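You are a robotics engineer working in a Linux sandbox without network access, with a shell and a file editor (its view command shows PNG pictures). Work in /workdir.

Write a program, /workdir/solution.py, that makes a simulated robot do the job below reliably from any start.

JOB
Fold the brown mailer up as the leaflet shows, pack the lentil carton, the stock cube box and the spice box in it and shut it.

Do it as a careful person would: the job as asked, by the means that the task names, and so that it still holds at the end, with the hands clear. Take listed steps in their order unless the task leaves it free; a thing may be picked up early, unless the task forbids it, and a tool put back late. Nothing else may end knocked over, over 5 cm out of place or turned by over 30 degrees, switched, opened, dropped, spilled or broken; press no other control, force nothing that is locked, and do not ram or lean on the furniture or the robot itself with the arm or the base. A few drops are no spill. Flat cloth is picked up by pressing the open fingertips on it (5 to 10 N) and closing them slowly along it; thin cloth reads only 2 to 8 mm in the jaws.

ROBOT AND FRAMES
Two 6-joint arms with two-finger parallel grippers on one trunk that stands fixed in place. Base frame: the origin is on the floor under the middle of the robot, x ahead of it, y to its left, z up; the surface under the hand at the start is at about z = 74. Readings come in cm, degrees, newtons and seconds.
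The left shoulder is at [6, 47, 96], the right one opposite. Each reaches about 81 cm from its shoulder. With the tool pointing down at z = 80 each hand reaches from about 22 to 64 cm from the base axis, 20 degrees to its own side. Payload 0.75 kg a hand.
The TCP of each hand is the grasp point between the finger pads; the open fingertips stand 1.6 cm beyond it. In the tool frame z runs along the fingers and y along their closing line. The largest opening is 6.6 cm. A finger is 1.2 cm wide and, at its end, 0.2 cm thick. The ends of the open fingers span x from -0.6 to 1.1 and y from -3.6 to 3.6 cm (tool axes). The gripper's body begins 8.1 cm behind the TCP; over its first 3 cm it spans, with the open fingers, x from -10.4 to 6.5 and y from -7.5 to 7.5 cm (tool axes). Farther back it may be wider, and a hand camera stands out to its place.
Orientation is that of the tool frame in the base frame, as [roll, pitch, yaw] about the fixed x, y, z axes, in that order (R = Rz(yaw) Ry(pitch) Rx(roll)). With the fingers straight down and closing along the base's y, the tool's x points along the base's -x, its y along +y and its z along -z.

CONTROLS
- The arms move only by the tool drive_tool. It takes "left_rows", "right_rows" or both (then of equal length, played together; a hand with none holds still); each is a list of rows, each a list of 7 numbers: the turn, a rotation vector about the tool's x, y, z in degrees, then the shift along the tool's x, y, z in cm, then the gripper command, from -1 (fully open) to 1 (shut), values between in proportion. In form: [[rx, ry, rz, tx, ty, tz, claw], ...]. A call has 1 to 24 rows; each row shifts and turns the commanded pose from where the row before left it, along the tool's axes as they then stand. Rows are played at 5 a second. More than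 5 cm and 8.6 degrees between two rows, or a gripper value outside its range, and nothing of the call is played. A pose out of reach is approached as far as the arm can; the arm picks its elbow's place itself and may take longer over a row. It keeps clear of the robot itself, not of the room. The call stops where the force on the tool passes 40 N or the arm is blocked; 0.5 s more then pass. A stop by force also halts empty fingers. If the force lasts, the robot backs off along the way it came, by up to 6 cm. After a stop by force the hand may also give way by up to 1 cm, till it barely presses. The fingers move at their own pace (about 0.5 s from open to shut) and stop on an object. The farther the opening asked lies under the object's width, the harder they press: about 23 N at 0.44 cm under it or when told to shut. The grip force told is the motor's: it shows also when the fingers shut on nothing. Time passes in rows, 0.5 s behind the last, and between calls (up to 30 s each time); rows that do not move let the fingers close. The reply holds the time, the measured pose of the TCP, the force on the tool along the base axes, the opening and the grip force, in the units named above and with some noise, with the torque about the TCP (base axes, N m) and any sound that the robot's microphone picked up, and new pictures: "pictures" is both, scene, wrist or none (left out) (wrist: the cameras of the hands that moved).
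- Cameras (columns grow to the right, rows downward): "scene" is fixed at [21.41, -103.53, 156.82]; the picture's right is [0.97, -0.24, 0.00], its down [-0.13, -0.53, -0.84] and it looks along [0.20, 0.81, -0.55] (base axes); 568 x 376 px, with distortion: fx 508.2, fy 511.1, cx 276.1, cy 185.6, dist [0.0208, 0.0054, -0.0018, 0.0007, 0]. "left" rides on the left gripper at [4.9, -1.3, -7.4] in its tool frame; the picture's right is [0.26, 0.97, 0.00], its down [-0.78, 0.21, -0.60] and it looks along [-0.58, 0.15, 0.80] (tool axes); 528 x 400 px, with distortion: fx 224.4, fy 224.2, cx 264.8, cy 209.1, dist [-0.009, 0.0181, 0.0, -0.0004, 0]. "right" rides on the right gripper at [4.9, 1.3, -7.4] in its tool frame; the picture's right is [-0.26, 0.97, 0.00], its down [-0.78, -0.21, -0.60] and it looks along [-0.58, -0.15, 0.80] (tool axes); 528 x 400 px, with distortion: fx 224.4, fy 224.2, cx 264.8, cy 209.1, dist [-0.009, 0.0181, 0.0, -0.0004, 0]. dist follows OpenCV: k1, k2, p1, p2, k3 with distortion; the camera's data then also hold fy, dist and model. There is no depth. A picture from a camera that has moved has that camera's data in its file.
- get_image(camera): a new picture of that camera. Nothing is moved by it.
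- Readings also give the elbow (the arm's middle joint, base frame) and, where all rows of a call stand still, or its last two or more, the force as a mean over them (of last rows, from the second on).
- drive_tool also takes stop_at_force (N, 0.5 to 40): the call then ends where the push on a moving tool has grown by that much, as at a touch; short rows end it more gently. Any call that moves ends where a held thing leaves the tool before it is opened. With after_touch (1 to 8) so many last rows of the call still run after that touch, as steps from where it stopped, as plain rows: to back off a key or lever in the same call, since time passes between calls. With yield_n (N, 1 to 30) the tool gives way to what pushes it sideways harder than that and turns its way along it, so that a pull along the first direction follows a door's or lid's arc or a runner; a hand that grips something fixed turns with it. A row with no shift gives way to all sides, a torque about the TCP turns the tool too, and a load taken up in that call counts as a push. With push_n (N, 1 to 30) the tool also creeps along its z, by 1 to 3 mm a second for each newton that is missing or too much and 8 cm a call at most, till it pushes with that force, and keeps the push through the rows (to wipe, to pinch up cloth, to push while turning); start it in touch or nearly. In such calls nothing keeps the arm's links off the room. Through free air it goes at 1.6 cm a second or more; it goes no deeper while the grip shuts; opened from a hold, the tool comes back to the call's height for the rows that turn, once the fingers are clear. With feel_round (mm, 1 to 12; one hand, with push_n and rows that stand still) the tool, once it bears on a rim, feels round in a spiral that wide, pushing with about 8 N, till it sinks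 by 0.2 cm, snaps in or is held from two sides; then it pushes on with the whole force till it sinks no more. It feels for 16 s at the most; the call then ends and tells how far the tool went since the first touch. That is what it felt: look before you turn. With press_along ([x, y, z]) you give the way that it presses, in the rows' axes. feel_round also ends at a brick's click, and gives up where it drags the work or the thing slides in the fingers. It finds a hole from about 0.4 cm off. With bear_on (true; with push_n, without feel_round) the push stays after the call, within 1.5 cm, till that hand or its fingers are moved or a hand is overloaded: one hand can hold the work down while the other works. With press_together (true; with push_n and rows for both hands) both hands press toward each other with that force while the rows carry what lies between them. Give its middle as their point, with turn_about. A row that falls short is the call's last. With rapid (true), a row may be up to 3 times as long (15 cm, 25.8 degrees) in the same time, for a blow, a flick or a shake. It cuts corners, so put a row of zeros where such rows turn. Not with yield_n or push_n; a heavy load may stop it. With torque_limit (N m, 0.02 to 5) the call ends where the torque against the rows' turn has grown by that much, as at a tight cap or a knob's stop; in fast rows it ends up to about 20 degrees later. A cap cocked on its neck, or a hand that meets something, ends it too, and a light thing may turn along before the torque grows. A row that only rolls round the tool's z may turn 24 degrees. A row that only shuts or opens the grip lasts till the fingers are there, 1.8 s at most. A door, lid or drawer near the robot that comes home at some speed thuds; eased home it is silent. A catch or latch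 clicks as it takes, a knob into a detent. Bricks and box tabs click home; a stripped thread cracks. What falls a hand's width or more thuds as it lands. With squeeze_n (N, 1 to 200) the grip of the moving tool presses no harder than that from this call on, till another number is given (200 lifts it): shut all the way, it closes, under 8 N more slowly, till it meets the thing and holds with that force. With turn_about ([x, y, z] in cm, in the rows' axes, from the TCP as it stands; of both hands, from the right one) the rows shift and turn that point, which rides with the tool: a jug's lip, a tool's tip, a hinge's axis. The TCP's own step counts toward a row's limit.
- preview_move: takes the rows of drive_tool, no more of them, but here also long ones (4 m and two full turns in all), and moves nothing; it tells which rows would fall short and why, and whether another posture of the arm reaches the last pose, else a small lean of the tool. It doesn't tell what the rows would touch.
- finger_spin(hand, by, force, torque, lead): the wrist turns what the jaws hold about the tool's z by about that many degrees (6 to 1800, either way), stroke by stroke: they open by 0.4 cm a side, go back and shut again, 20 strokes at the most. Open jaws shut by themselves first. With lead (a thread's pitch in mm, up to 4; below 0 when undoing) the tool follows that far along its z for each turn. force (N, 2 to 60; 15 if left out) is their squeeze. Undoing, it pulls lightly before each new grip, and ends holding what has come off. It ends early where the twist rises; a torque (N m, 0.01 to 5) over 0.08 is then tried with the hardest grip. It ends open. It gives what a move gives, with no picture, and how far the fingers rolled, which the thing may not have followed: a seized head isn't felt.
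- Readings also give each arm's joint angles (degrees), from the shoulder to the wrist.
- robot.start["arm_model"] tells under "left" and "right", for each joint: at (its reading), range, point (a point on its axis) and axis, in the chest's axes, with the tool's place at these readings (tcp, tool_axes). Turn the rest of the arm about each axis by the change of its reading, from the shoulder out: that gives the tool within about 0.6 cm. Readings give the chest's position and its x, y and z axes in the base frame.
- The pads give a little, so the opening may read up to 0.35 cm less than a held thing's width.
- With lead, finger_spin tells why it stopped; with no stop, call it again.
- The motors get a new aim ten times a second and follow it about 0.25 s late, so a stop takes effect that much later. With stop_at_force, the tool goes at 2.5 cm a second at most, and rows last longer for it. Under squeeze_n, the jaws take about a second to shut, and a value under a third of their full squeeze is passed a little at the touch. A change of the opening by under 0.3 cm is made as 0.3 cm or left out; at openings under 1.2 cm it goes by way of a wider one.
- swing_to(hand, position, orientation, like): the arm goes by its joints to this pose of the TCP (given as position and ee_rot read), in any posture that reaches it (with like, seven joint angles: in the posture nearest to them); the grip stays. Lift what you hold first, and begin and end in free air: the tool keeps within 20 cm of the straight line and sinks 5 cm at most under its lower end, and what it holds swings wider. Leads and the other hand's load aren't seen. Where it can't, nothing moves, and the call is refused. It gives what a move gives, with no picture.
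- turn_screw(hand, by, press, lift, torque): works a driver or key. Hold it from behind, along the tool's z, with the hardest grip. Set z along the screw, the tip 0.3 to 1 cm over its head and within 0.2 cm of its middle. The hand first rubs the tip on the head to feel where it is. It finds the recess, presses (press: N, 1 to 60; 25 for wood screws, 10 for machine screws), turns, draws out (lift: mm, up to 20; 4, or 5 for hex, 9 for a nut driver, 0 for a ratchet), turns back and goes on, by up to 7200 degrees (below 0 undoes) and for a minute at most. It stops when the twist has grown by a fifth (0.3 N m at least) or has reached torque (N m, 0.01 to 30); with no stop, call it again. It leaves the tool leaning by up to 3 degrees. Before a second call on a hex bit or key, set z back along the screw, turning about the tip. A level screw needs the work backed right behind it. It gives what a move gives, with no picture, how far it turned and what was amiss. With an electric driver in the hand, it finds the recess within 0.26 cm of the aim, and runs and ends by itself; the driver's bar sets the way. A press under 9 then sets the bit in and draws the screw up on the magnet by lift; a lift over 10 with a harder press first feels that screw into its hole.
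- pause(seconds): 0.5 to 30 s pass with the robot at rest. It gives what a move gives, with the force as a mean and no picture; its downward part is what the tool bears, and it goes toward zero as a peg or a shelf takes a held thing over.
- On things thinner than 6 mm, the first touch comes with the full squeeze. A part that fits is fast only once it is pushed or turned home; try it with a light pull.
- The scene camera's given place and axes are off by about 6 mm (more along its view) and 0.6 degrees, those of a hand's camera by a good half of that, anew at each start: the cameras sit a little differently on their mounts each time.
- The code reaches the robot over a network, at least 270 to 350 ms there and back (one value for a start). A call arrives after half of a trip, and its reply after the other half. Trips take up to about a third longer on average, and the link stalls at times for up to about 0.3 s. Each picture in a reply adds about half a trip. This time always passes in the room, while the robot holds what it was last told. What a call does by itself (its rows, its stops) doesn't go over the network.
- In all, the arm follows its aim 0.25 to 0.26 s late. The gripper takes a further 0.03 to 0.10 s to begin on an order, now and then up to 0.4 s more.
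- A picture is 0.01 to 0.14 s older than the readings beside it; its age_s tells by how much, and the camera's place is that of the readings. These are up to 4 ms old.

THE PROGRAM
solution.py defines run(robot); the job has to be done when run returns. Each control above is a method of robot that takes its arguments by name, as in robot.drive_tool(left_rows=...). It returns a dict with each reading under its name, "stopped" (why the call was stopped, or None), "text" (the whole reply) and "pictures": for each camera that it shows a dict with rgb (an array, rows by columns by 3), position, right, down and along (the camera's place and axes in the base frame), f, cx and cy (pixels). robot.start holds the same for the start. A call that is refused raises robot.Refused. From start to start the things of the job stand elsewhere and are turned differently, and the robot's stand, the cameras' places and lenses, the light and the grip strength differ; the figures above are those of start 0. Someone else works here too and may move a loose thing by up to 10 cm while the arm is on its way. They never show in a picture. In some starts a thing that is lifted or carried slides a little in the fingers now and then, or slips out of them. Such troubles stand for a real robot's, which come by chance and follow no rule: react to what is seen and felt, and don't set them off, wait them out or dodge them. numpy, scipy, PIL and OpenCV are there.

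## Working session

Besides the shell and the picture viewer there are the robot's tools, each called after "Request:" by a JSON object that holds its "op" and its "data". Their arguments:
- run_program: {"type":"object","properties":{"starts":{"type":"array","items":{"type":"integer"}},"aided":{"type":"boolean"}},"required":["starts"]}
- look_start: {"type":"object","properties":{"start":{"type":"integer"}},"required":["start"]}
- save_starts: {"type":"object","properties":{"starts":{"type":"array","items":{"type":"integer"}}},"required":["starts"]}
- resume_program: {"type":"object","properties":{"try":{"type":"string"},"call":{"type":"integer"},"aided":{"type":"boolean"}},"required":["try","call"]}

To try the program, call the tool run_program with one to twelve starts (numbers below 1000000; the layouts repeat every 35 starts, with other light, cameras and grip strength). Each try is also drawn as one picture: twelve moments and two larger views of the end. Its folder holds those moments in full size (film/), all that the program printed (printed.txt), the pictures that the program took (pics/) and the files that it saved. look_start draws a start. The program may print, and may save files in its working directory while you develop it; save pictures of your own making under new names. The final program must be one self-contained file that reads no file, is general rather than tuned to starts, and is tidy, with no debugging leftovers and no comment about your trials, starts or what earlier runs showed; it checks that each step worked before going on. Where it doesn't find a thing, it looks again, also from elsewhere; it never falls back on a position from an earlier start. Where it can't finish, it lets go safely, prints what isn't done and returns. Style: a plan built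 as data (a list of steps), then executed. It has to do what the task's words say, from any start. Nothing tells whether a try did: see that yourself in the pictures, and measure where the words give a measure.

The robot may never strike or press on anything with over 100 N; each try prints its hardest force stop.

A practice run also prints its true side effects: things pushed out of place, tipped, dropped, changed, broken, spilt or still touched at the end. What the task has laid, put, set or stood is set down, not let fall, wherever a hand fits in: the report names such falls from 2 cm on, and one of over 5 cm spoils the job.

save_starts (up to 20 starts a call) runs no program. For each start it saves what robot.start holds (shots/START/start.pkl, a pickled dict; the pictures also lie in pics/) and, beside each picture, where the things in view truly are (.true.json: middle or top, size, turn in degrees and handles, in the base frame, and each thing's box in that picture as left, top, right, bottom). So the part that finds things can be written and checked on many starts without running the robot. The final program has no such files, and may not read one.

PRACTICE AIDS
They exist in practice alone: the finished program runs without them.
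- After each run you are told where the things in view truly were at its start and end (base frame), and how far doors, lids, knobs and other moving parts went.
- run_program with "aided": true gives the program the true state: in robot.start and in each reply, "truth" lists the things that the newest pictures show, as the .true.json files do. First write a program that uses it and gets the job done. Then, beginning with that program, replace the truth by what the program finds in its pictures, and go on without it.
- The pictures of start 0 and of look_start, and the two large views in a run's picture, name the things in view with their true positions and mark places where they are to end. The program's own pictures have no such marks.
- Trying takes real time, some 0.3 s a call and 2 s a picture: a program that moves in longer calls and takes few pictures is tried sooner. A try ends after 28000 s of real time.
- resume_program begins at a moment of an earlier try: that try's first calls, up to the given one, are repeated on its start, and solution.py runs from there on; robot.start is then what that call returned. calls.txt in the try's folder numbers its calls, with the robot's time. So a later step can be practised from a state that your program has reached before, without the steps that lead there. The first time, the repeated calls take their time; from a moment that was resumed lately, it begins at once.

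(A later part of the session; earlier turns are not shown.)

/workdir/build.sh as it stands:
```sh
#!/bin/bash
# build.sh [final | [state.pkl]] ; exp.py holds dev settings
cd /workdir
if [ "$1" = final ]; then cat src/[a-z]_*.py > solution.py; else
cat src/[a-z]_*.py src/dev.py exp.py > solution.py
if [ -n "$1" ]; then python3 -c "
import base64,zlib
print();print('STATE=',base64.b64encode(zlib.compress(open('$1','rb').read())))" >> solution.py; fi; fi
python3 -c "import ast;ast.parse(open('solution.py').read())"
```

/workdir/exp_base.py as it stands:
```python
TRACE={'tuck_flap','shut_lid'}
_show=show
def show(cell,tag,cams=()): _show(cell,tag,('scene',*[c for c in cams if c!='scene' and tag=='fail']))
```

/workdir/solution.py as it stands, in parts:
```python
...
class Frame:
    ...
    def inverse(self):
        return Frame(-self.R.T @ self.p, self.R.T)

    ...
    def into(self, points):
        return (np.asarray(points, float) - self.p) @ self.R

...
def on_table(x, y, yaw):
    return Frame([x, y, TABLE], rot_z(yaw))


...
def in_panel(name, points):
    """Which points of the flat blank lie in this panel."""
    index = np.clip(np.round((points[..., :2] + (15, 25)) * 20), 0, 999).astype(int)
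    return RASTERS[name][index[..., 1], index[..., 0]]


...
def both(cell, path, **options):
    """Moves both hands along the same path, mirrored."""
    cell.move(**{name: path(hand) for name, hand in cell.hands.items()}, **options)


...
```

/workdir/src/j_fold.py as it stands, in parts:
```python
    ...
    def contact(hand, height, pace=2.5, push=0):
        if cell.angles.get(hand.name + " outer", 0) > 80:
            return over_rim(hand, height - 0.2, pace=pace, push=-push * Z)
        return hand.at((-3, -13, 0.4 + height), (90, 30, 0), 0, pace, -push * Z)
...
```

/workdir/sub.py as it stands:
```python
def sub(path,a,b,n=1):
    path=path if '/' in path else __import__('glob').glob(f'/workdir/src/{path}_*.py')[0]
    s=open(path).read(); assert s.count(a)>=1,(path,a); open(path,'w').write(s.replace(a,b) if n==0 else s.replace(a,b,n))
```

```bash
cd /workdir; for i in 0 1 2 3 4 5; do echo "=== $i"; f=runs/095_start$i/dev.txt; grep -B1 -A1 "STOP" $f | grep -B1 -A1 -i "force" | cut -c1-200; sed -n '/^19 /,/^25 /p' $f | grep -vE "s0\.[5-9][0-9] .*err|^  try|draw134[13]" | sed 's/ t0 .*|/ |/' | cut -c1-150; done
```

```text
=== 0
19 slide the box between the hands #408
  look [39.6  1.8] 0.7 q[0.75] err [ 0.1 -0.1] 0.5 Rt=90/81 Ri=90/98
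  look [38.9  1.5] 1.5 q[0.74] err [ 0.1 -0. ] 0.6 Rt=90/81 Ri=90/98
  lenti s [44. 37.] -1 s0.21 err [-6.1  1.5] -9
   [dragged] [-0.1  0. ] -0.6 |
   [dragged] [-0.1  0. ] -0.6 |
20 pack the lentil carton #453
  lenti l [44.8 43.5] 9 s0.48 err [0.  0.1] 0
   [draw1342] [-0.1  0. ] -0.6 | l [ 6.9 42.7  3.2] e[-0.1  0.  -0.1] w0.0 F[ 2. -0.  2.]
   [draw1344] [-0.1  0. ] -0.6 |
  lenti s [44.5 38.6] -6 s0.23 err [-0.2  0.6] -14
  inside q[0.97] err [-0.2 -0.1] 0.1 le 0.7..5.8
21 pack the stock cube box #493
  stock s [53.5 21. ] 76 s0.30 err [1.6 0.1] 69
   [draw1342] [0.2 0.1] -0.1 | l [13.3 20.   3.3] e[-0.  -0.1 -0. ] w0.0 F[-6.  3.  2.]
   [draw1344] [0.2 0.1] -0.1 |
  stock s [54.  25.6] 76 s0.18 err [2.5 0.8] 68
  inside q[0.93] err [-0.2 -0.2] 0.2 le 0.8..5.8 st -6.1..-1.6
22 make room between them #534
  inside q[0.97] err [-0.1 -0. ] 0.1 le 1.8..7.1 st -8.5..-3.9
  look [38.8  2. ] 1.0 q[0.73] err [ 0.1 -0. ] 0.8 Rt=90/81 Ri=90/98
   [dragged] [-0.1  0. ] -0.8 |
23 pack the spice box #572
   [draw1342] [-0.1  0. ] -0.8 | r [ 17.2 -15.1   3.5] e[0.2 0.2 0.2] w0.0 F[2. 2. 3.]
   [draw1344] [-0.1  0. ] -0.8 |
  inside q[0.97] err [-0.2 -0.1] 0.0 le 2.5..7.5 st -8.9..-4.2 sp -3.3..1.2
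24 make room for the wings #610
  inside q[0.95] err [-0.2 -0.1] -0.0 le 2.5..7.6 st -7.7..-3.1 sp -3.0..1.7
  inside q[0.97] err [-0.2 -0.2] 0.1 le 2.3..7.3 st -6.9..-2.4 sp -2.3..2.2
25 crease the tuck flap #667
=== 1
19 slide the box between the hands #443
  look [39.2  1.5] 0.2 q[0.8] err [0.2 0. ] 0.2 Lt=90/82 Li=90/97 Rt=90/81 Ri=90/98
20 pack the lentil carton #456
  inside q[0.97] err [-0.  -0.2] -0.2 le 1.1..6.2
21 pack the stock cube box #483
  inside q[0.98] err [ 0.  -0.2] -0.2 le 1.2..6.2 st -5.6..-1.1
22 make room between them #508
  inside q[1.0] err [ 0.  -0.1] -0.2 le 2.3..7.4 st -8.7..-4.1
  look [39.2  1.4] 0.1 q[0.8] err [ 0.1 -0. ] 0.1 Lt=90/83 Li=90/97 Rt=90/81 Ri=90/98
  look [35.6 11.8] -8.5 q[0.82] err [0.1 0. ] 0.0 Lt=90/83 Li=90/96 Rt=90/81 Ri=90/98
23 pack the spice box #548
  spice s [ 60.2 -23.1] 24 s0.06 err [ 1.9 -0.9] 23
  look [35.2 16. ] -3.1 q[0.78] err [0.1 0. ] -0.5 Lt=90/83 Li=90/96 Rt=90/81
  lenti r [36.1 20.6] -3 s0.49 in [0.6 4.6] 0 err [ 0.2 -0. ] 1
  stock r [35.2 11.6] -1 s0.12 in [ 0.2 -4.3] 3 err [-0.1  2. ] 4
  spice r [31.7 15.2] 15 s-0.00 in [-3.5 -0.9] 18 err [-7.4 14.9] 14
  inside q[0.78] err [0.1 0. ] -0.4 le 2.1..7.2 st -23.2..-18.4 sp -17.7..-12.9
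  FAILED: the right hand cannot reach [32.9 10.3 85. ]
   [fail] [-0.1 -0. ] 0.5 | l [-3.4  6.2 15.1] e[ 0.  -0.1  0.1] w6.6 F[-2.  2. -1.] r [ -1.1 -10.1   9.4] e[-0.1 -0.1 -0.2] w6.6 F[ -5. -13.  -0.]
  look [38.7  1.3] -0.2 q[0.78] err [0.1 0. ] 0.2 Lt=90/83 Li=90/96 Rt=90/81 Ri=90/98
  spice s [49.8 -3.5] -28 s-0.00 err [7.6 7.6] -28
   [draw1342] [-0.1  0. ] -0.2 | r [  2.8 -13.3   3.2] e[-0.1  0.  -0.1] w0.0 F[-5. -4.  4.]
   [draw1344] [-0.1  0.1] 0.2 |
  spice s [ 42.2 -21.8] 0 s0.17 err [ 0.2 -0.1] -1
  FAILED: the right hand cannot reach [38.6  7.5 83.3]
   [fail] [-0.1  0.1] 0.2 | l [-7.2 20.5 15.5] e[ 0.1 -0.1  0.5] w6.56 F[ 0. -1. -1.] r [  3.5 -23.    1. ] e[ 0.1  0.1 -0.1] w4.39 F[-2. -4.  1.]
  spice r [30.  -7.8] -5 s0.00 in [-8.6 -9. ] -5 err [-12.   13.9] -6
  spice r [30.4 13.8] -73 s-0.00 in [-8.3 12.6] -73 err [-11.4  35.5] -74
  inside q[0.98, 0.95] err [ 0.  -0.2] -0.3 le 2.5..7.6 st -8.6..-3.9 sp -25.3..-20.7
  spice s [ 42.5 -22. ] 3 s0.12 err [ 0.3 -0.4] 2
  inside q[0.99] err [ 0.  -0.1] 0.2 le 2.6..7.6 st -8.8..-4.2 sp -3.0..1.5
24 make room for the wings #658
  inside q[0.97] err [-0.  -0.2] 0.0 le 2.3..7.4 st -7.7..-2.9 sp -2.8..2.0
  inside q[0.93] err [-0.  -0.2] 0.1 le 2.4..7.4 st -7.2..-2.6 sp -2.5..2.1
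25 crease the tuck flap #706
=== 2
19 slide the box between the hands #405
  look [39.2  1.4] -0.6 q[0.82] err [0.  0.1] -0.1 Lt=90/82 Li=90/98 Rt=90/80 Ri=90/99
   [dragged] [-0.  -0.1] 0.1 |
20 pack the lentil carton #424
   [draw1342] [-0.  -0.1] 0.1 | l [-1.1 14.1  3.3] e[-0.1  0.  -0. ] w0.0 F[-5.  2.  3.]
   [draw1344] [-0.  -0.1] 0.1 |
  inside q[0.97] err [ 0.1 -0.1] -0.2 le 1.2..6.3
21 pack the stock cube box #455
  inside q[1.0] err [ 0.  -0.1] -0.2 le 1.2..6.2 st -6.0..-1.4
22 make room between them #480
  inside q[0.97] err [ 0.1 -0.1] -0.1 le 2.3..7.4 st -8.2..-3.6
  look [39.2  1.5] -0.7 q[0.83] err [-0. -0.] -0.2 Lt=90/82 Li=90/97 Rt=90/80 Ri=90/99
  spice s [36.5 -2.5] 44 s-0.02 err [-22.1  19.9] 44
   [dragged] [0. 0.] 0.2 |
23 pack the spice box #517
  spice s [37.5 -2.8] -20 s-0.02 err [-3.5  8.8] -19
   [draw1342] [0. 0.] 0.2 | r [  1.1 -14.2   3.3] e[-0.1 -0.2 -0. ] w0.0 F[-4. -3.  3.]
   [draw1344] [0. 0.] 0.2 |
  inside q[1.0] err [ 0.1 -0.1] -0.1 le 2.6..7.8 st -8.4..-3.9 sp -3.0..1.6
24 make room for the wings #544
  inside q[0.98] err [ 0.  -0.1] -0.0 le 2.1..7.3 st -7.0..-2.5 sp -2.4..2.2
25 crease the tuck flap #580
=== 3
19 slide the box between the hands #391
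  look [39.1  1.4] -0.4 q[0.75] err [ 0.2 -0. ] -0.5 Lt=90/83 Li=90/96 Rt=90/81 Ri=90/98
   [dragged] [-0.2  0. ] 0.5 |
   [dragged] [-0.2  0. ] 0.5 |
20 pack the lentil carton #414
  lenti s [42.6 38.6] 6 s0.49 err [ 0.3 -0.5] -1
   [draw1342] [-0.2  0. ] 0.5 | l [ 2.5 38.5  3.5] e[-0.  -0.1  0.2] w0.0 F[ 1. -0.  3.]
   [draw1344] [-0.2  0. ] 0.5 |
  inside q[0.97] err [ 0.  -0.2] -0.0 le 1.0..6.1
21 pack the stock cube box #446
  inside q[0.94] err [-0.  -0.2] -0.4 le 1.1..6.2 st -6.2..-1.6
22 make room between them #467
  inside q[0.98] err [ 0.1 -0.2] -0.0 le 2.2..7.3 st -8.1..-3.4
  look [38.9  1.6] -0.8 q[0.73] err [ 0.1 -0. ] -0.2 Rt=90/81 Ri=90/98
   [dragged] [-0.1  0. ] 0.2 |
23 pack the spice box #502
  spice s [69.8 35.5] -49 s-0.00 err [18.5 53.7] -49
  spice r [ 51.4 -18.6] -0 s0.40 err [ 0.  -0.3] -0
  spice r [ 51.6 -18.5] 1 s0.18 err [ 0.3 -0.2] 0
   [draw1342] [-0.1  0. ] 0.2 | r [ 12.  -20.8   3.2] e[-0.  -0.1 -0.1] w0.0 F[-6. -3.  3.]
   [draw1344] [-0.1  0. ] 0.2 |
  spice s [70.  35.4] -6 s-0.03 err [19.4 56.8] -7
  inside q[0.97] err [ 0.1 -0.2] 0.0 le 2.9..8.3 st -8.6..-3.9 sp -2.9..1.7
24 make room for the wings #540
  inside q[0.97] err [-0.  -0.2] 0.1 le 2.1..7.2 st -7.1..-2.5 sp -2.5..2.0
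25 crease the tuck flap #574
=== 4
   [fail] [-0.   0.1] -0.6 t0 Rt=81 Ri=98 | l [-1.2 -1.4  7.5] e[0. 0. 0.] w6.58 F[-5. 11.  2.] r [ -0.9 -14.7  13.3] e[0. 0. 0.] w6.56 F[ 4.  3. -2.]
    # 540 STOP stopped in row 2 (left hand): the force on the tool passed its ['<lambda>:1968']
  lenti r [39.3  3.5] 1 s0.18 in [0.2 3.1] 0 err [-0.1 -0.1] 1
19 slide the box between the hands #422
  look [39.1  1.7] -0.1 q[0.68] err [-0.1 -0.1] -0.4 Rt=90/81 Ri=90/98
20 pack the lentil carton #433
  lenti s [50.5 36.5] 4 s0.30 err [ 0.2 -0.1] -4
  inside q[0.96] err [-0.1 -0.2] -0.2 le 0.9..5.9
  look [39.5  1.7] 0.8 q[0.69] err [ 0.2 -0.1] 0.7 Rt=90/81 Ri=90/98
  look [40.9 -5.8] 5.6 q[0.63] err [-0.  -0.2] 0.1 Rt=90/81 Ri=90/98
21 pack the stock cube box #472
  stock s [57.4 28.6] 83 s0.28 err [1.7 0.3] 75
  lenti r [ 49.6 -15.9] 5 s0.00 in [  8.  -10.6] -0 err [  7.7 -13.7] 0
  lenti r [40.9 -2.9] 6 s0.18 in [0.3 3.3] 1 err [0.1 0. ] 1
  inside q[0.99, 0.96] err [-0.1 -0.1] -0.4 le 8.4..14.2 st 2.3..7.2
  look [39.3  0.4] 2.0 q[0.67] err [ 0.  -0.1] 0.5 Rt=90/81 Ri=90/98
  stock l [38.5  5.1] -4 s0.47 in [-0.6  4.7] -6 err [0.2 0.8] -1
  FAILED: the stock cube box is no longer where it was
   [fail] [-0.   0.1] -0.6 | l [-1.2 -1.9  7.5] e[ 0.  -0.  -0.2] w6.58 F[  7. -14.  -2.] r [ -8.4 -20.1  15.3] e[0.1 0.1 0.3] w6.6 F[ 1.  0. -2.]
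    # 521 REACH ['right hand out of reach, approached as far as the arm can: row 11 (row 11: the arm would meet the other arm; short by 0.6 cm and 0.0
  inside q[] err [ 0.  -0.1] 0.6 le 2.0..7.3 st -4.2..0.4
  FAILED: a pose was out of reach
   [fail] [-0.   0.1] -0.5 | l [-2.8  2.3 15. ] e[0. 0. 0.] w6.53 F[ 5. -8. -1.] r [ -0.9 -10.9   9.5] e[0. 0. 0.] w6.6 F[-4. -8.  1.]
    # 526 REACH ['right hand out of reach, approached as far as the arm can: row 1 (row 1: the arm would meet the other arm; short by 0.7 cm and 0.0 d
    # 534 REACH ['left hand out of reach, approached as far as the arm can: row 1 (row 1: the arm would meet the other arm; short by 0.3 cm and 1.0 de
  FAILED: a pose was out of reach
   [fail] [-0.   0.1] -0.6 | l [-1.2 -1.4  7.5] e[0. 0. 0.] w6.58 F[-5. 11.  2.] r [ -0.9 -14.7  13.3] e[0. 0. 0.] w6.56 F[ 4.  3. -2.]
    # 540 STOP stopped in row 2 (left hand): the force on the tool passed its ['<lambda>:1968']
  lenti r [39.3  3.5] 1 s0.18 in [0.2 3.1] 0 err [-0.1 -0.1] 1
  lenti r [39.3  3.6] 2 s0.16 in [0.3 3.2] 1 err [ 0. -0.] 2
  inside q[0.96, 0.99] err [-0.2 -0.2] -0.2 le 2.1..7.3 st 2.2..7.2
  inside q[0.94] err [-0.1 -0.3] -0.1 le 0.9..5.9 st -5.9..-1.3
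22 make room between them #582
  inside q[0.99] err [-0. -0.] -0.0 le 2.4..7.5 st -8.3..-3.7
23 pack the spice box #603
  inside q[0.95] err [-0.  -0.1] -0.2 le 2.9..7.9 st -8.7..-4.0 sp -3.0..1.7
24 make room for the wings #626
  spice r [39.4  0.8] -1 s0.49 in [0.2 0.2] -3 err [-0.  0.] -0
  inside q[0.98] err [-0.1 -0.2] 0.1 le 2.3..7.7 st -6.9..-2.1 sp -2.2..2.6
  spice r [39.5  0.3] -1 s0.49 in [ 0.3 -0.2] -2 err [ 0. -0.] -1
  inside q[0.99] err [-0.1 -0.2] 0.0 le 1.9..7.2 st -7.2..-2.5 sp -2.6..2.1
25 crease the tuck flap #671
=== 5
  try
    # 167 STOP stopped in row 7 (left hand): the force on the tool passed its ['lift_edge:1524']
  FAILED: stopped in row 7 (left hand): the force on the tool passed its limit at 40 N (the readings are from 
--
19 slide the box between the hands #431
  look [39.5  1.5] -0.0 q[0.72] err [0.1 0. ] -0.1 Lt=90/80 Li=90/99 Rt=90/80 Ri=90/99
20 pack the lentil carton #442
  inside q[1.0] err [-0.  -0.2] 0.1 le 1.1..6.1
21 pack the stock cube box #468
  inside q[0.96] err [-0.  -0.2] 0.2 le 1.1..6.1 st -6.0..-1.5
22 make room between them #493
  inside q[0.96] err [ 0.1 -0.2] -0.2 le 2.3..7.3 st -8.5..-3.9
  look [39.2  1.3] 0.4 q[0.71] err [-0.2 -0.2] 0.3 Lt=90/81 Li=90/98 Rt=90/80 Ri=90/99
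   [dragged] [0.2 0.2] -0.3 |
23 pack the spice box #536
   [draw1342] [0.2 0.2] -0.3 | r [ 22.8 -16.8   3.3] e[-0.1  0.1  0. ] w0.0 F[-13.  -4.   2.]
   [draw1344] [0.2 0.2] -0.3 |
  inside q[0.97] err [ 0.  -0.2] -0.1 le 2.6..7.6 st -8.7..-4.0 sp -2.9..1.6
24 make room for the wings #569
  inside q[0.97] err [-0.  -0.2] 0.1 le 2.6..8.1 st -6.5..-1.7 sp -1.9..2.9
  inside q[0.98] err [-0.  -0.2] 0.1 le 1.9..7.1 st -7.2..-2.6 sp -2.6..2.0
25 crease the tuck flap #627
```

```bash
cd /workdir; python3 - <<'E'
from sub import sub
sub('e','''    def picture(self, camera):
''','''    def note_box(self, box):
        """The mailer now lies there, and the goods in it have gone along."""
        for good, place in self.goods.items():
            if in_panel("floor", self.box.into(place.p)):
                self.goods[good] = box @ self.box.inverse() @ place
        self.box = box

    def picture(self, camera):
''')
sub('e','< (8, 13, 14)).all()','< (8, 17, 17.5)).all()')
sub('g','''                cell.box, cell.angles = box, folds
                return
''','''                cell.note_box(box)
                cell.angles = folds
                return
''')
sub('i','''            cell.box = box
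''','''            cell.note_box(box)
''')
sub('j','''    cell.box = on_table(*place)
    both(cell, lambda hand: [contact(hand, 0, 0.8, 4)])''','''    cell.note_box(on_table(*place))
    both(cell, lambda hand: [contact(hand, 0, 0.8, 4)])''')
E
grep -n "cell.box =\|is_over_box" src/[a-z]_*.py; sed -n 1,200p src/j_fold.py; sed -n '1524p' runs/095_start5/solution.py; grep -A6 "# 167 STOP" runs/095_start5/dev.txt | cut -c1-220; grep -E "^#1(5[5-9]|6[0-9]) " runs/095_start5/moves.txt | cut -c1-200
```

```text
src/e_cell.py:235:    def is_over_box(self):
src/f_find.py:86:    errors, cell.scene, cell.box = unpack(x)
src/f_find.py:103:    cell.box = find_blank(pictures)
src/i_goods.py:183:    if not hand.is_over_box:
src/i_goods.py:189:    if hand.is_over_box:
src/j_fold.py:74:    cell.box = target


# ---------------------------------------------------------------- folding
#
# Folded card springs back by about two fifths, so each crease is bent well past the angle it is to keep.

def on_panel(name, point, **angles):
    """Where a point of the right half of the flat blank is, with the creases bent so."""
    return panel_frames({key.replace("_", " "): angle for key, angle in angles.items()})[name].out(point)


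def let_set(cell, seconds):
    """Keeps a crease bent for a while, so that it takes its set."""
    cell.take(cell.robot.pause(seconds=seconds))


def press_floor(hand, spot, axes, opening, force):
    """Holds the mailer down with the fingertips on its floor."""
    hand.go(hand.at((spot[0], -12, 10), axes, opening), hand.at((*spot, 8), axes), hand.at((*spot, 1.1), axes),
            settle=0.15)
    hand.go(hand.at((*spot, 0.45), axes, pace=0.3), hand.at((*spot, 0.45), axes, push=-force * Z))


def lift_off(hand, *then):
    hand.go(hand.here(), hand.here(1.5 * Z), *then)


def leave_floor(hand):
    lift_off(hand, hand.here(8 * Z), hand.here((0, -14, 12)))


def over_rim(hand, height, lean=37, spread=0, **more):
    """A goal for the fingers with their lowest corners over the middle of the hand's own side wall."""
    spot = (-3 + spread / 5, -9.6 + 0.5 * cosd(lean), RIM + 0.5 * sind(lean) + height)
    return hand.at(spot, (90, lean, 0), spread, **more)


def press_rim(hand, force, **pose):
    """The way onto the rim of the side wall, ending with that push."""
    return [over_rim(hand, 2.7, **pose), over_rim(hand, 1, **pose), over_rim(hand, -0.1, pace=0.3, **pose),
            over_rim(hand, -0.1, push=-force * Z, **pose)]


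def leave_rim(hand):
    return [hand.here(), hand.here(1.5 * Z, pace=0.5), hand.here((-2, -10, 7))]


def drag_blank(cell, place):
    """Slides the blank there under the fingertips, which keep clear of its cuts, of a raised lid and of the robot."""
    start, target = cell.box, on_table(*place)
    if cell.angles.get("back", 0) > 20:
        choices, axes, opening, nearest = [(-2.5, -11.5), (0.5, -11.5)], (90, 7, 0), 5, 26.7
    else:
        choices, axes, opening, nearest = [(2.5, -12.3), (8.8, -8)], (90, 20, 0), 3, 28.5
    spots = {hand: spot for hand in cell.hands.values() for spot in reversed(choices)
             if start.out(hand.mirror @ (*spot, 0))[0] > nearest}
    if not spots:
        raise Failed("the blank lies too close to the robot")

    def path(*heights, frame=start, **more):
        return lambda hand: [hand.at((*spots[hand], z), axes, opening, frame=frame, **more) for z in heights]

    def drag(hand):
        first, last = (path(0.45, frame=frame, pace=0.6, push=-6 * Z)(hand)[0] for frame in (start, target))
        way = last.tip.p - first.tip.p
        return [first, last._replace(push=last.push + 2 * way / max(0.8, np.linalg.norm(way)))]

    def move(path, **options):
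        cell.move(**{hand.name: path(hand) for hand in spots}, **options)

    move(path(7, 4, 1), settle=0.15)
    move(path(0.45, pace=0.3))
    move(drag)
    cell.box = target
    move(path(0.45, 4, 11, frame=target))


def lift_edge(cell, name, x, y, rock):
    """Presses the card with one fingertip, hooks its edge with the other and rocks back, to bend the edge up."""
    hand, span = cell.hands[name], 6.2

    def outer(inward, z, lean, **more):
        return hand.at((x, y + inward, z), (90, lean, 90), span, finger=-Y, **more)

    def inner(inward, z, lean, opening=span, **more):
        return hand.at((x, y + inward + span, z), (90, lean, 90), span, finger=Y, **more)._replace(opening=opening)

    hand.swing(outer(-0.9, 12, 2))
    hand.go(outer(-0.9, 6, 2), outer(-0.9, 1, 1), inner(-0.9, 0.9, 0), settle=0.15)
    hand.go(inner(-0.9, 0.3, 0, pace=0.3), inner(-0.9, 0.3, 0, push=-9 * Z))
    card = hand.fingertip(Y)[2]
    hand.go(inner(-0.9, card + 0.2, 0, pace=0.3), outer(-0.9, card - 0.1, 5, pace=0.3),
            outer(-0.9, card - 0.3, 5, push=-9 * Z))
    table = hand.fingertip(-Y)[2]
    tilt = np.clip(np.degrees((card - table) / span) + 0.4, 0.5, 5)
    z, press = card + 0.08, 2 * Y - 24 * Z
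    hand.go(outer(-0.9, table + 0.05, tilt + 1.5, push=-Z))
    for ease in (0.05, 0.13, 0.21, 0.29, 0.37):
        hand.go(outer(0.2, table + ease, tilt + 1.5, pace=0.25, push=-Z))
        if hand.fingertip(-Y)[1] > y - 0.1:
            break
    hand.go(inner(0.2, z, tilt, pace=0.2, push=-Z), inner(0.2, z, tilt, push=-24 * Z), inner(0.2, z, tilt, push=press))
    hand.go(inner(0.2, z, tilt, 0, push=press), squeeze_n=7.5)
    if hand.arm.width > span - 0.7:
        hand.go(inner(0.2, z, -4, 0, pace=2, push=press), inner(0.2, z + 0.1, -rock, 0, pace=2, push=press - 3 * Z))
    opening = min(WIDEST, hand.arm.width + 0.6)
    hand.go(hand.here(opening=opening), hand.here(0.5 * Z, opening, 0.5), squeeze_n=200)
    hand.go(hand.here((0, -0.6, 1.5), WIDEST, 0.5), inner(-0.5, 7, 0, WIDEST), inner(-0.5, 12, 0, WIDEST))


def raise_wall(cell, name, wall, skew, hold):
    """Takes a wall by its lifted ear and swings it over, while the other hand holds the floor down."""
    hand, s = cell.hands[name], 1 if wall == "back" else -1
    ear = f"right {wall} ear"

    def grip(angle):
        slant = np.interp(angle, (10, 60), (skew, 28))
        bend = np.interp(angle, (0, 10, 85, 100, 160), (50, 50, 0, -3, -42))
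        held = Frame((s * 8.9, -10.4, CARD / 2), tool_axes((-s * sind(slant), cosd(slant), 0), (-s, 0, 0)))
        return panel_frames({wall: angle, ear: bend})[ear] @ held

    def swung(angle, peak=0, opening=0, pace=1.2):
        bending = max(0, angle - max(0, 0.55 * (max(angle, peak) - 12))) / 7.2
        inward = np.interp(angle, (0, 20, 70, 90, 120, 160), (0, 4, 6, 10, 12, 4))
        push = bending * vec(-s * sind(angle), 0, cosd(angle)) - inward * vec(s * cosd(angle), 0, sind(angle))
        return hand.at(grip(angle).p, grip(angle).R, opening, pace, push)

    def under(y, z, opening=4, pace=2.5):
        return hand.at((s * 8.9, y, z), grip(0).R, opening, pace, finger=-Z)

    press_floor(hand.other, *hold, 22)
    hand.go(hand.at((0, -26, 16), (60, 0, 0)))
    hand.swing(hand.at((s * 6, -21, 14), grip(0).R), wrist=-1)
    hand.go(under(-16.6, 6), under(-16.6, 1.5), under(-16, 0.8, pace=0.4), settle=0.15)
    hand.go(under(-11, 0.8, pace=0.7), under(-10.8, 0.9, 3, 0.1), under(-10.6, 0.9, 2, 0.1), under(-10.4, 0.9, 1, 0.1),
            swung(0, opening=1, pace=0.3), settle=0.2)
    hand.go(swung(0), squeeze_n=200)
    if hand.arm.width < 0.08:
        raise Failed(f"the {wall} ear is not between the fingers")
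    hand.go(*map(swung, np.linspace(9, 98, 10)), carrying=True)
    lift_off(hand.other, hand.other.at((-2 - s, -7, 7), (80, 25, 0)), hand.other.at((-4, -24, 11), (90, 15, 0)))
    top = next((angle for angle in (158, 153, 148) if hand.can_reach(swung(angle + 2))), 143)
    hand.go(*map(swung, np.linspace(104, top, 10)), carrying=True)
    let_set(cell, 15)
    hand.go(*[swung(angle, top, pace=1.5) for angle in np.linspace(top, 85, 8)[1:]], swung(85)._replace(push=0 * Z))
    hand.go(hand.here(opening=3))
    hand.go(hand.here(back=9), hand.here((0, -4, 4), back=9))


def fold_ears(cell, name):
    """Sweeps this side's ears in with the shut fingers."""
    hand, first, top = cell.hands[name], -20, 166
    press_floor(hand.other, (-1.5, -4), (90, 20, 0), 3.6, 14)
    for wall, s, headings in (("back", 1, (100, 88, 72, 64)), ("front", -1, (85, 90, 102, 114))):
        ear = f"right {wall} ear"

        def behind(angle, gap=0.3, out=4.0, pace=2.5):
            spot = panel_frames({wall: cell.angles[wall], ear: angle})[ear].out((s * 8.5, -9.5 - out, -gap))
            axes = (np.interp(angle, (0, 90, 140, 170), headings), np.interp(angle, (0, 90), (42, 54)), 0)
            return hand.at(spot, axes, 0, pace)
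        if cell.angles.get(f"{name} {wall} ear", 0) < 55:
            start = behind(first, 1.6, 7)
            hand.go(hand.at((0, -21, 12), (90, 45, 0), 0), start._replace(tip=Frame(6 * Z) @ start.tip), start,
                    behind(first, 1.3), *[behind(angle, pace=1) for angle in np.linspace(first, top, 9)])
            let_set(cell, 3)
            hand.go(*[behind(angle, pace=1.5) for angle in np.linspace(top, 60, 5)],
                    behind(55, 1.5), hand.at((s * 3, -17, 9), (90, 45, 0)))
    hand.go(hand.at((0, -21, 12), (90, 45, 0)))
    leave_floor(hand.other)


def square_walls(cell):
    """Pushes the front and back walls upright, where the ears' friction on the floor keeps them."""
    hand = cell.hands["left"]
    press_floor(hand.other, (-1.8, -4.5), (90, 18, -90), 0, 16)
    axes = (75, 45, 0)
    hand.go(hand.at((-9, -16, 12), axes, 0), hand.at((-10, -8, 8), axes), hand.at((-9, -7.5, 4.5), axes),
            hand.at((-5.9, -7.5, 4.5), axes, pace=0.5), hand.at((-8, -7.5, 4.5), axes, pace=0.3),
            hand.at((-9, -16, 10), axes))
    axes = (100, 50, 0)
    hand.go(hand.at((12, -19, 11), axes), hand.at((12, -11.5, 11), axes), hand.at((5.6, -11.5, 11), axes, pace=0.5),
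            hand.at((9.5, -11.5, 11), axes, pace=0.3), hand.at((10, -19, 11), axes),
            hand.at((-1, -22, 13), (90, 45, 0)))
    leave_floor(hand.other)


def roll_side(cell, name):
    """Lifts the side, rolls it over the ears and presses its tabs into the floor."""
    hand, holder, x = cell.hands[name], cell.hands[name].other, -3.3
    rim_stands = cell.angles.get(holder.name + " outer", 0) > 80
    all_tabs = 4 if rim_stands else 2

    def scoop(y, z, pace=2.5):
        return hand.at((0, y, z), (90, 55, 90), 5, pace, finger=-Z)

    def raised(outer, inner):
        return scoop(*on_panel("right inner", (0, -19.92, -0.1), right_outer=outer, right_top=inner,
                               right_inner=inner)[1:], pace=1)

    def lead(y, z, opening, pace=2.5, lean=55, push=(0, 0, 0)):
        hand.go(inner(0.2, z, -4, 0, pace=2, push=press), inner(0.2, z + 0.1, -rock, 0, pace=2, push=press - 3 * Z))
    # 167 STOP stopped in row 7 (left hand): the force on the tool passed its ['lift_edge:1524']
  FAILED: stopped in row 7 (left hand): the force on the tool passed its limit at 40 N (the readings are from 
   [fail] [ 0.1 -0.6] -0.2 t0 Li=15 | l [ 0.  17.6  2.3] e[0. 0. 0.] w5.79 F[-0.  0.  4.] r [-13.  -18.7  15.1] e[0. 0. 0.] w6.37 F[1. 0. 0.]
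  look [33.4  1.7] 16.9 q[0.9] err [-0.  0.] -0.1 Li=15/15
8 lift the left back ear #181
  try
  look [33.6  1.4] 16.4 q[0.9] err [-0.1  0.1] -0.2 Lbe=15/16
#160 lift_edge:1508 l [-0.1 19.8  0.9] e[-0.1  0.  -0. ] r0 w6.21 F[-3.  7.  1.]
#161 lift_edge:1509 l [-0.  19.7  0.2] e[-0.  -0.1 -0.1] r0 w6.18 F[-1.  5.  9.]
#162 lift_edge:1511 l [-0.1 19.8  0.2] e[-0.1  0.1  0. ] r0 w6.21 F[ 0. -1. 19.]
#163 lift_edge:1516 l [-0.  19.8  0.2] e[-0.   0.1 -0.1] r0 w6.21 F[-2.  5.  2.]
#164 lift_edge:1518 l [-0.1 18.8  0.2] e[-0.1  0.2 -0.1] r1 w6.21 F[-2.  5.  4.]
#165 lift_edge:1521 l [-0.1 18.8  0.1] e[-0.1  0.1 -0.1] r0 w6.21 F[-2.  9. 24.]
#166 lift_edge:1522 l [-0.1 18.8  0.1] e[-0.1  0.1 -0.1] r0 w6.18 F[-3.  9. 26.]
#167 lift_edge:1524 l [ 0.  17.6  2.3] e[0. 0. 0.] r0 w5.79 F[-0.  0.  4.]
```

```bash
cd /workdir; grep -H "STOP.*force" runs/0[789]*/dev.txt | sed 's/stopped in//; s/the force on the tool passed.* \[/[/' | cut -c1-140
```

```text
runs/070_start15/dev.txt:    # 410 STOP  row 3 (left hand): ['roll_side:1527']
runs/071_start19/dev.txt:    # 393 STOP  row 2 (left hand): ['roll_side:1537']
runs/071_start22/dev.txt:    # 396 STOP  row 2 (left hand): ['roll_side:1537']
runs/073_start22/dev.txt:    # 148 STOP  row 2 (left hand): ['lift_edge:1433']
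runs/073_start26/dev.txt:    # 162 STOP  row 7 (left hand): ['lift_edge:1431']
runs/074_start19/dev.txt:    # 35 STOP  row 2 (right hand): the force on the tool changed b ['test:2036']
runs/075_start106/dev.txt:    # 118 STOP  row 7 (right hand): ['lift_edge:1441']
runs/075_start110/dev.txt:    # 178 STOP  row 2 (left hand): ['lift_edge:1443']
runs/076_start113/dev.txt:    # 161 STOP  row 7 (left hand): ['lift_edge:1445']
runs/076_start119/dev.txt:    # 141 STOP  row 2 (left hand): ['lift_edge:1447']
runs/078_start138/dev.txt:    # 142 STOP  row 1 (left hand): ['lift_edge:1461']
runs/089_start1025/dev.txt:    # 158 STOP  row 2 (left hand): ['lift_edge:1489']
runs/089_start1029/dev.txt:    # 382 STOP  row 4 (left hand): ['press_home:1595']
runs/095_start4/dev.txt:    # 540 STOP  row 2 (left hand): ['<lambda>:1968']
runs/095_start5/dev.txt:    # 167 STOP  row 7 (left hand): ['lift_edge:1524']
```

```bash
cd /workdir; cp exp_base.py exp.py; ./build.sh final; awk 'length>120' solution.py; python3 -m pyflakes solution.py 2>&1 | head; python3 t44.py | head -3; sed -n '/^def look_inside/,/^def is_packed/p' solution.py; cp solution.py old/final_096.py; rm -rf old/src_096; cp -r src old/src_096
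```

```text
python3.13: No module named pyflakes
lentil carton fail 0 aside 47 touch 6 of 60
stock cube box fail 0 aside 20 touch 4 of 60
spice box fail 0 aside 55 touch 0 of 60
def look_inside(cell, goods):
    """Finds these goods in the mailer from above, and tells whether they are all there."""
    hand = cell.hands["right"]
    leave(hand.other)
    for spot in ((-1.5, 0, 11), (-3, -1.5, 12.5)):
        enter(hand)
        hand.go(hand.at(spot, PACKING, WIDEST))
        picture = cell.picture(hand.name)
        box, _, share = fine_fit([picture], rough_fit([picture], cell.box, cell.angles, {})[0], cell.angles, {}, {})
        if share > 0.3:
            cell.note_box(box)
        else:
            leave(hand)
            look(cell)
        fits = {good: max((fit_good(cell, picture, good, slot(cell, y)) for y in (-5, 0, 5)), key=lambda fit: fit[1])
                for good in goods}
        cell.inside = [good for good, (place, share) in fits.items()
                       if share > 0.3 and in_panel("floor", cell.box.into(place.p))]
        cell.goods.update({good: fits[good][0] for good in cell.inside})
        if len(cell.inside) == len(goods):
            break
    leave(hand)
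    return len(cell.inside) == len(goods)


def way_from(hand, place):
    """The way into the mailer for a good that lies there: up, out past the lid's wing, and in over the side."""
    box = hand.cell.box
    outward = hand.mirror @ Y * min(0, -24 - (hand.mirror @ box.into(place.p))[1])
    lifted = [hand.at((0, 0, 3.45), PACKING, pace=pace, frame=Frame(place.p + box.R @ shift, place.R))
              for shift, pace in ((0 * Y, 1), (outward, 2.5))]
    return lifted + way_in(hand)


def can_carry_in(hand, place):
    """Whether the hand can take a good from there into the mailer without its wrist's roll meeting the end stop."""
    tips = [goal.tip for goal in (hover(hand, PACKING, place, 0), hover(hand, PACKING, place, 12),
                                  *way_from(hand, place))]
    return min(map(hand.arm.margin, tips)) > 3 and np.ptp([hand.arm.posture_for(tip)[5] for tip in tips]) < 90


def draw_clear(cell, good):
    """Draws the good under the shut fingertips to where the hand has room to take it.

    Close in, the hand would meet the mailer's side or the lid's wing; far out, the things that stand round the work.
    """
    hand = cell.hands[good.hand]
    x, y, _ = hand.mirror @ cell.box.into(cell.goods[good].p) - (0.5, 0.8, 0)
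    inmost, outmost = -22.5 + 0.6 * max(0, x - 14), -38 - 0.7 * max(0, x - 5)
    if outmost < y < inmost:
        return
    end = np.clip(y, outmost + 2.5, inmost - 1.5)

    def on_top(y, height, pace=2.5, push=0):
        return hand.at((x, y, THICK + height), (75, 44 + y, -20), 0, pace, -push * Z)
    make_ready(hand)
    hand.go(on_top(y - 2, 5), on_top(y, 1.5), settle=0.2)
    hand.go(on_top(y, 0, 0.3), on_top(y, 0, push=4), on_top(end, 0, 0.8, 4))
    hand.go(on_top(end, 0), on_top(end, 1.5, 0.5), on_top(end + 1, 5), hand.at(*READY[0], WIDEST))
    find_good(cell, good)


def pack(cell, good):
    """Lays the good on the mailer's floor; the last one goes into the gap between the others."""
    hand, place, low, opening = cell.hands[good.hand], slot(cell, good.slot), 0.0, 0.9
    if good is SPICE:
        place, low, opening = slot(cell, np.mean(gap_sides(cell))), 0.4, 0.45
    if good in cell.inside:
        enter(hand)
        take_good(cell, good, PACKING, low)
        route = [hand.at((-0.6, 0, OVER_WALLS), PACKING, pace=1, frame=cell.goods[good])]
    else:
        find_good(cell, good)
        draw_clear(cell, good)
        if not can_carry_in(hand, cell.goods[good]):
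            set_aside(cell, good)
        take_good(cell, good, PACKING, low)
        route = way_from(hand, cell.goods[good])
    hand.go(*route, hand.at((-0.6, 0, OVER_WALLS), PACKING, frame=place), carrying=True)
    put_good(cell, good, PACKING, place, low + 0.3 * (good is SPICE), opening)


def is_packed(cell, good):
```

Request:
{"op": "run_program", "data": {"starts": [1038,1046,1047,1048,1049,1050,1051,1052,1053,1054,1055,1056]}}

```text
start 1038: the program ran to its end; ended at 1411 s after 678 calls; force stops 0; side effects: soup cubes was dropped, not set down; stock cube box was let fall 9 cm into its place; picture: runs/096_start1038/film.png
truly, at the start (base frame, cm): brown mailer middle [33.7, -0.5, 74.1], turned -98.0 degrees; lentil carton middle [46.9, 30.6, 74.9], turned -111.0 degrees; brown mailer inside top [34.1, -0.6, 74.3], turned -98.0 degrees; stock cube box middle [47.8, 21.4, 74.9], turned -61.0 degrees; spice box middle [56.9, -24.8, 74.9], turned -69.0 degrees; brown mailer left inner wall middle [36.3, 18.5, 74.1], turned to 0.0 degrees (shut 90.0, open 0.0); brown mailer left wall top middle [35.9, 15.3, 74.1], turned to 0.0 degrees (shut 90.0, open 0.0); brown mailer right outer wall middle [32.0, -13.1, 74.1], turned to -0.0 degrees (shut 90.0, open 0.0); brown mailer right wall top middle [31.5, -16.3, 74.1], turned to 0.0 degrees (shut 90.0, open 0.0); brown mailer right inner wall middle [31.1, -19.5, 74.1], turned to 0.0 degrees (shut 90.0, open 0.0); brown mailer left outer wall middle [35.5, 12.1, 74.1], turned to -0.0 degrees (shut 90.0, open 0.0); brown mailer right back ear middle [40.6, -13.7, 74.1], turned to 0.0 degrees (shut 90.0, open 0.0); brown mailer right front ear middle [23.5, -11.3, 74.1], turned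 to -0.0 degrees (shut 90.0, open 0.0); brown mailer left back ear middle [44.0, 10.3, 74.1], turned to 0.0 degrees (shut 90.0, open 0.0); brown mailer left front ear middle [26.8, 12.7, 74.1], turned to -0.0 degrees (shut 90.0, open 0.0); brown mailer back wall middle [42.4, -1.7, 74.1], turned to -0.0 degrees (shut 90.0, open 0.0)
truly, at the end (base frame, cm): brown mailer middle [39.1, 1.4, 74.1], turned -90.0 degrees; lentil carton middle [39.5, 5.5, 75.2], turned -90.0 degrees; brown mailer inside top [39.5, 1.4, 74.3], turned -90.0 degrees; stock cube box middle [37.4, 3.4, 77.0], turned 43.0 degrees; spice box middle [39.6, 0.8, 75.2], turned -90.0 degrees; brown mailer left lid wing middle [45.1, 12.2, 85.8], turned to 1.1 degrees (shut 90.0, open 0.0); brown mailer right lid wing middle [45.1, -9.4, 85.8], turned to -0.9 degrees (shut 90.0, open 0.0); brown mailer right wall top middle [39.1, -8.1, 80.0], turned to 82.3 degrees (shut 90.0, open 0.0); brown mailer left front ear middle [35.9, 10.9, 76.9], turned to 89.7 degrees (shut 90.0, open 0.0); brown mailer left outer wall middle [39.2, 11.3, 77.1], turned to 89.5 degrees (shut 90.0, open 0.0); brown mailer right outer wall middle [39.1, -8.4, 77.1], turned to 89.6 degrees (shut 90.0, open 0.0); brown mailer left inner wall middle [39.2, 10.6, 77.1], turned to 92.9 degrees (shut 90.0, open 0.0); brown mailer right inner wall middle [39.1, -7.7, 77.2], turned to 96.9 degrees (shut 90.0, open 0.0); eight-sided hub middle [26.0, -38.5, 77.9], turned -90.0 degrees; marble foot middle [40.0, -38.5, 76.7], turned -90.0 degrees; brown mailer tuck flap middle [45.1, 1.4, 94.0], turned to -0.0 degrees (shut 90.0, open 0.0)
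truly, parts that move: brown mailer left inner wall turns from 90 (shut) to 0 (open) degrees: 0 at the start, -0.1 to 109.6 on the way, 92.9 at the end; brown mailer left wall top turns from 90 (shut) to 0 (open) degrees: 0 at the start, 0 to 98.7 on the way, 86.4 at the end; brown mailer right outer wall turns from 90 (shut) to 0 (open) degrees: -0 at the start, -0.2 to 90.5 on the way, 89.6 at the end; brown mailer right wall top turns from 90 (shut) to 0 (open) degrees: 0 at the start, -0.1 to 98.8 on the way, 82.3 at the end; brown mailer right inner wall turns from 90 (shut) to 0 (open) degrees: 0 at the start, 0 to 110.4 on the way, 96.9 at the end; brown mailer left outer wall turns from 90 (shut) to 0 (open) degrees: -0 at the start, -0.2 to 90.6 on the way, 89.5 at the end; brown mailer right back ear turns from 90 (shut) to 0 (open) degrees: 0 at the start, -17.6 to 159.6 on the way, 89.5 at the end; brown mailer right front ear turns from 90 (shut) to 0 (open) degrees: -0 at the start, -36.9 to 162.3 on the way, 89.5 at the end
Could not make room for the wings: it does not look right.
Not done: make room for the wings; crease the tuck flap; fold the left wing in; fold the right wing in; set the box straight; shut the lid.

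start 1046: the program ran to its end; ended at 1396 s after 691 calls; force stops 0; side effects: none; picture: runs/096_start1046/film.png
truly, at the start (base frame, cm): brown mailer middle [33.7, -4.3, 74.1], turned -92.0 degrees; lentil carton middle [49.2, 29.7, 74.9], turned -79.0 degrees; brown mailer inside top [34.1, -4.4, 74.3], turned -92.0 degrees; stock cube box middle [55.6, 17.4, 74.9], turned -89.0 degrees; spice box middle [52.9, -26.2, 74.9], turned -94.0 degrees; brown mailer left inner wall middle [34.5, 14.8, 74.1], turned to 0.0 degrees (shut 90.0, open 0.0); brown mailer left wall top middle [34.4, 11.6, 74.1], turned to 0.0 degrees (shut 90.0, open 0.0); brown mailer left outer wall middle [34.2, 8.4, 74.1], turned to -0.0 degrees (shut 90.0, open 0.0); brown mailer left back ear middle [42.9, 7.4, 74.1], turned to 0.0 degrees (shut 90.0, open 0.0); brown mailer left front ear middle [25.5, 8.1, 74.1], turned to -0.0 degrees (shut 90.0, open 0.0); brown mailer right outer wall middle [33.2, -17.1, 74.1], turned to -0.0 degrees (shut 90.0, open 0.0); brown mailer right wall top middle [33.1, -20.3, 74.1], turned to 0.0 degrees (shut 90.0, open 0.0); brown mailer right front ear middle [24.6, -16.1, 74.1], turned to -0.0 degrees (shut 90.0, open 0.0); brown mailer right back ear middle [41.9, -16.8, 74.1], turned to 0.0 degrees (shut 90.0, open 0.0); brown mailer right inner wall middle [32.9, -23.5, 74.1], turned to 0.0 degrees (shut 90.0, open 0.0); brown mailer front wall middle [25.0, -4.0, 74.1], turned to 0.0 degrees (shut 90.0, open 0.0)
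truly, at the end (base frame, cm): brown mailer left wall top middle [38.5, 11.0, 79.9], turned to 92.9 degrees (shut 90.0, open 0.0); brown mailer right wall top middle [38.2, -8.1, 80.0], turned to 83.8 degrees (shut 90.0, open 0.0); brown mailer left outer wall middle [38.5, 11.3, 77.1], turned to 89.5 degrees (shut 90.0, open 0.0); brown mailer right outer wall middle [38.1, -8.4, 77.1], turned to 89.6 degrees (shut 90.0, open 0.0); brown mailer left lid wing middle [38.5, 10.1, 77.6], turned to 91.4 degrees (shut 90.0, open 0.0); brown mailer right inner wall middle [38.2, -7.7, 77.2], turned to 95.4 degrees (shut 90.0, open 0.0); brown mailer left inner wall middle [38.5, 10.6, 77.1], turned to 86.4 degrees (shut 90.0, open 0.0); brown mailer right lid wing middle [38.2, -7.0, 77.6], turned to 95.9 degrees (shut 90.0, open 0.0); eight-sided hub middle [26.0, -38.5, 77.9], turned -90.0 degrees; brown mailer lid middle [38.3, 1.5, 79.7], turned to 91.0 degrees (shut 90.0, open 0.0); brown mailer front wall middle [32.4, 1.6, 77.0], turned to 89.1 degrees (shut 90.0, open 0.0); brown mailer tuck flap middle [32.7, 1.6, 76.9], turned to 88.6 degrees (shut 90.0, open 0.0); marble foot middle [40.0, -38.5, 76.7], turned -90.0 degrees; brown mailer back wall middle [44.2, 1.4, 77.1], turned to 91.3 degrees (shut 90.0, open 0.0); yoghurt maker cover middle [34.2, 56.0, 79.6], turned 180.0 degrees; square post middle [54.5, -43.0, 75.2], turned -98.0 degrees
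truly, parts that move: brown mailer left inner wall turns from 90 (shut) to 0 (open) degrees: 0 at the start, 0 to 109.7 on the way, 86.4 at the end; brown mailer left wall top turns from 90 (shut) to 0 (open) degrees: 0 at the start, -0.1 to 98.7 on the way, 92.9 at the end; brown mailer left outer wall turns from 90 (shut) to 0 (open) degrees: -0 at the start, -0.2 to 90.6 on the way, 89.5 at the end; brown mailer left back ear turns from 90 (shut) to 0 (open) degrees: 0 at the start, -39.7 to 163.6 on the way, 89.5 at the end; brown mailer left front ear turns from 90 (shut) to 0 (open) degrees: -0 at the start, -29.5 to 165.9 on the way, 89.5 at the end; brown mailer right outer wall turns from 90 (shut) to 0 (open) degrees: -0 at the start, -0.2 to 90.5 on the way, 89.6 at the end; brown mailer right wall top turns from 90 (shut) to 0 (open) degrees: 0 at the start, -0.1 to 98 on the way, 83.8 at the end; brown mailer right front ear turns from 90 (shut) to 0 (open) degrees: -0 at the start, -36.3 to 158.3 on the way, 89.5 at the end
The mailer is folded, packed and shut.

start 1047: the program ran to its end; ended at 1335 s after 629 calls; force stops 0; side effects: none; picture: runs/096_start1047/film.png
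truly, at the start (base frame, cm): brown mailer middle [33.4, -4.3, 74.1], turned -90.0 degrees; lentil carton middle [46.1, 32.3, 74.9], turned -57.0 degrees; brown mailer inside top [33.8, -4.3, 74.3], turned -90.0 degrees; stock cube box middle [54.4, 18.4, 74.9], turned -71.0 degrees; spice box middle [59.8, -19.1, 74.9], turned -61.0 degrees; brown mailer left inner wall middle [33.5, 14.9, 74.1], turned to 0.0 degrees (shut 90.0, open 0.0); brown mailer right outer wall middle [33.3, -17.0, 74.1], turned to -0.0 degrees (shut 90.0, open 0.0); brown mailer left wall top middle [33.5, 11.7, 74.1], turned to 0.0 degrees (shut 90.0, open 0.0); brown mailer left outer wall middle [33.5, 8.5, 74.1], turned to -0.0 degrees (shut 90.0, open 0.0); brown mailer right wall top middle [33.3, -20.3, 74.1], turned to 0.0 degrees (shut 90.0, open 0.0); brown mailer right front ear middle [24.6, -16.3, 74.1], turned to -0.0 degrees (shut 90.0, open 0.0); brown mailer right back ear middle [42.0, -16.4, 74.1], turned to 0.0 degrees (shut 90.0, open 0.0); brown mailer right inner wall middle [33.3, -23.5, 74.1], turned to 0.0 degrees (shut 90.0, open 0.0); brown mailer left front ear middle [24.8, 7.9, 74.1], turned to -0.0 degrees (shut 90.0, open 0.0); brown mailer front wall middle [24.6, -4.2, 74.1], turned to 0.0 degrees (shut 90.0, open 0.0); brown mailer back wall middle [42.2, -4.3, 74.1], turned to -0.0 degrees (shut 90.0, open 0.0)
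truly, at the end (base frame, cm): brown mailer right wall top middle [38.6, -8.6, 80.0], turned to 83.4 degrees (shut 90.0, open 0.0); brown mailer left wall top middle [39.0, 10.4, 80.0], turned to 82.5 degrees (shut 90.0, open 0.0); brown mailer right outer wall middle [38.5, -9.0, 77.1], turned to 89.6 degrees (shut 90.0, open 0.0); brown mailer left outer wall middle [39.0, 10.7, 77.1], turned to 89.6 degrees (shut 90.0, open 0.0); brown mailer right inner wall middle [38.6, -8.3, 77.2], turned to 95.9 degrees (shut 90.0, open 0.0); brown mailer right lid wing middle [38.5, -7.6, 77.7], turned to 96.6 degrees (shut 90.0, open 0.0); brown mailer left lid wing middle [38.9, 9.5, 77.7], turned to 93.4 degrees (shut 90.0, open 0.0); brown mailer left inner wall middle [39.0, 10.0, 77.2], turned to 96.7 degrees (shut 90.0, open 0.0); eight-sided hub middle [26.0, -38.5, 77.9], turned -90.0 degrees; brown mailer lid middle [38.8, 0.9, 79.9], turned to 89.6 degrees (shut 90.0, open 0.0); brown mailer tuck flap middle [33.1, 1.0, 77.2], turned to 90.0 degrees (shut 90.0, open 0.0); brown mailer front wall middle [32.8, 1.0, 77.0], turned to 89.1 degrees (shut 90.0, open 0.0); marble foot middle [40.0, -38.5, 76.7], turned -90.0 degrees; brown mailer back wall middle [44.6, 0.7, 77.1], turned to 91.3 degrees (shut 90.0, open 0.0); square post middle [54.5, -43.0, 75.2], turned -98.0 degrees; yoghurt maker cover middle [34.2, 56.0, 79.6], turned 180.0 degrees
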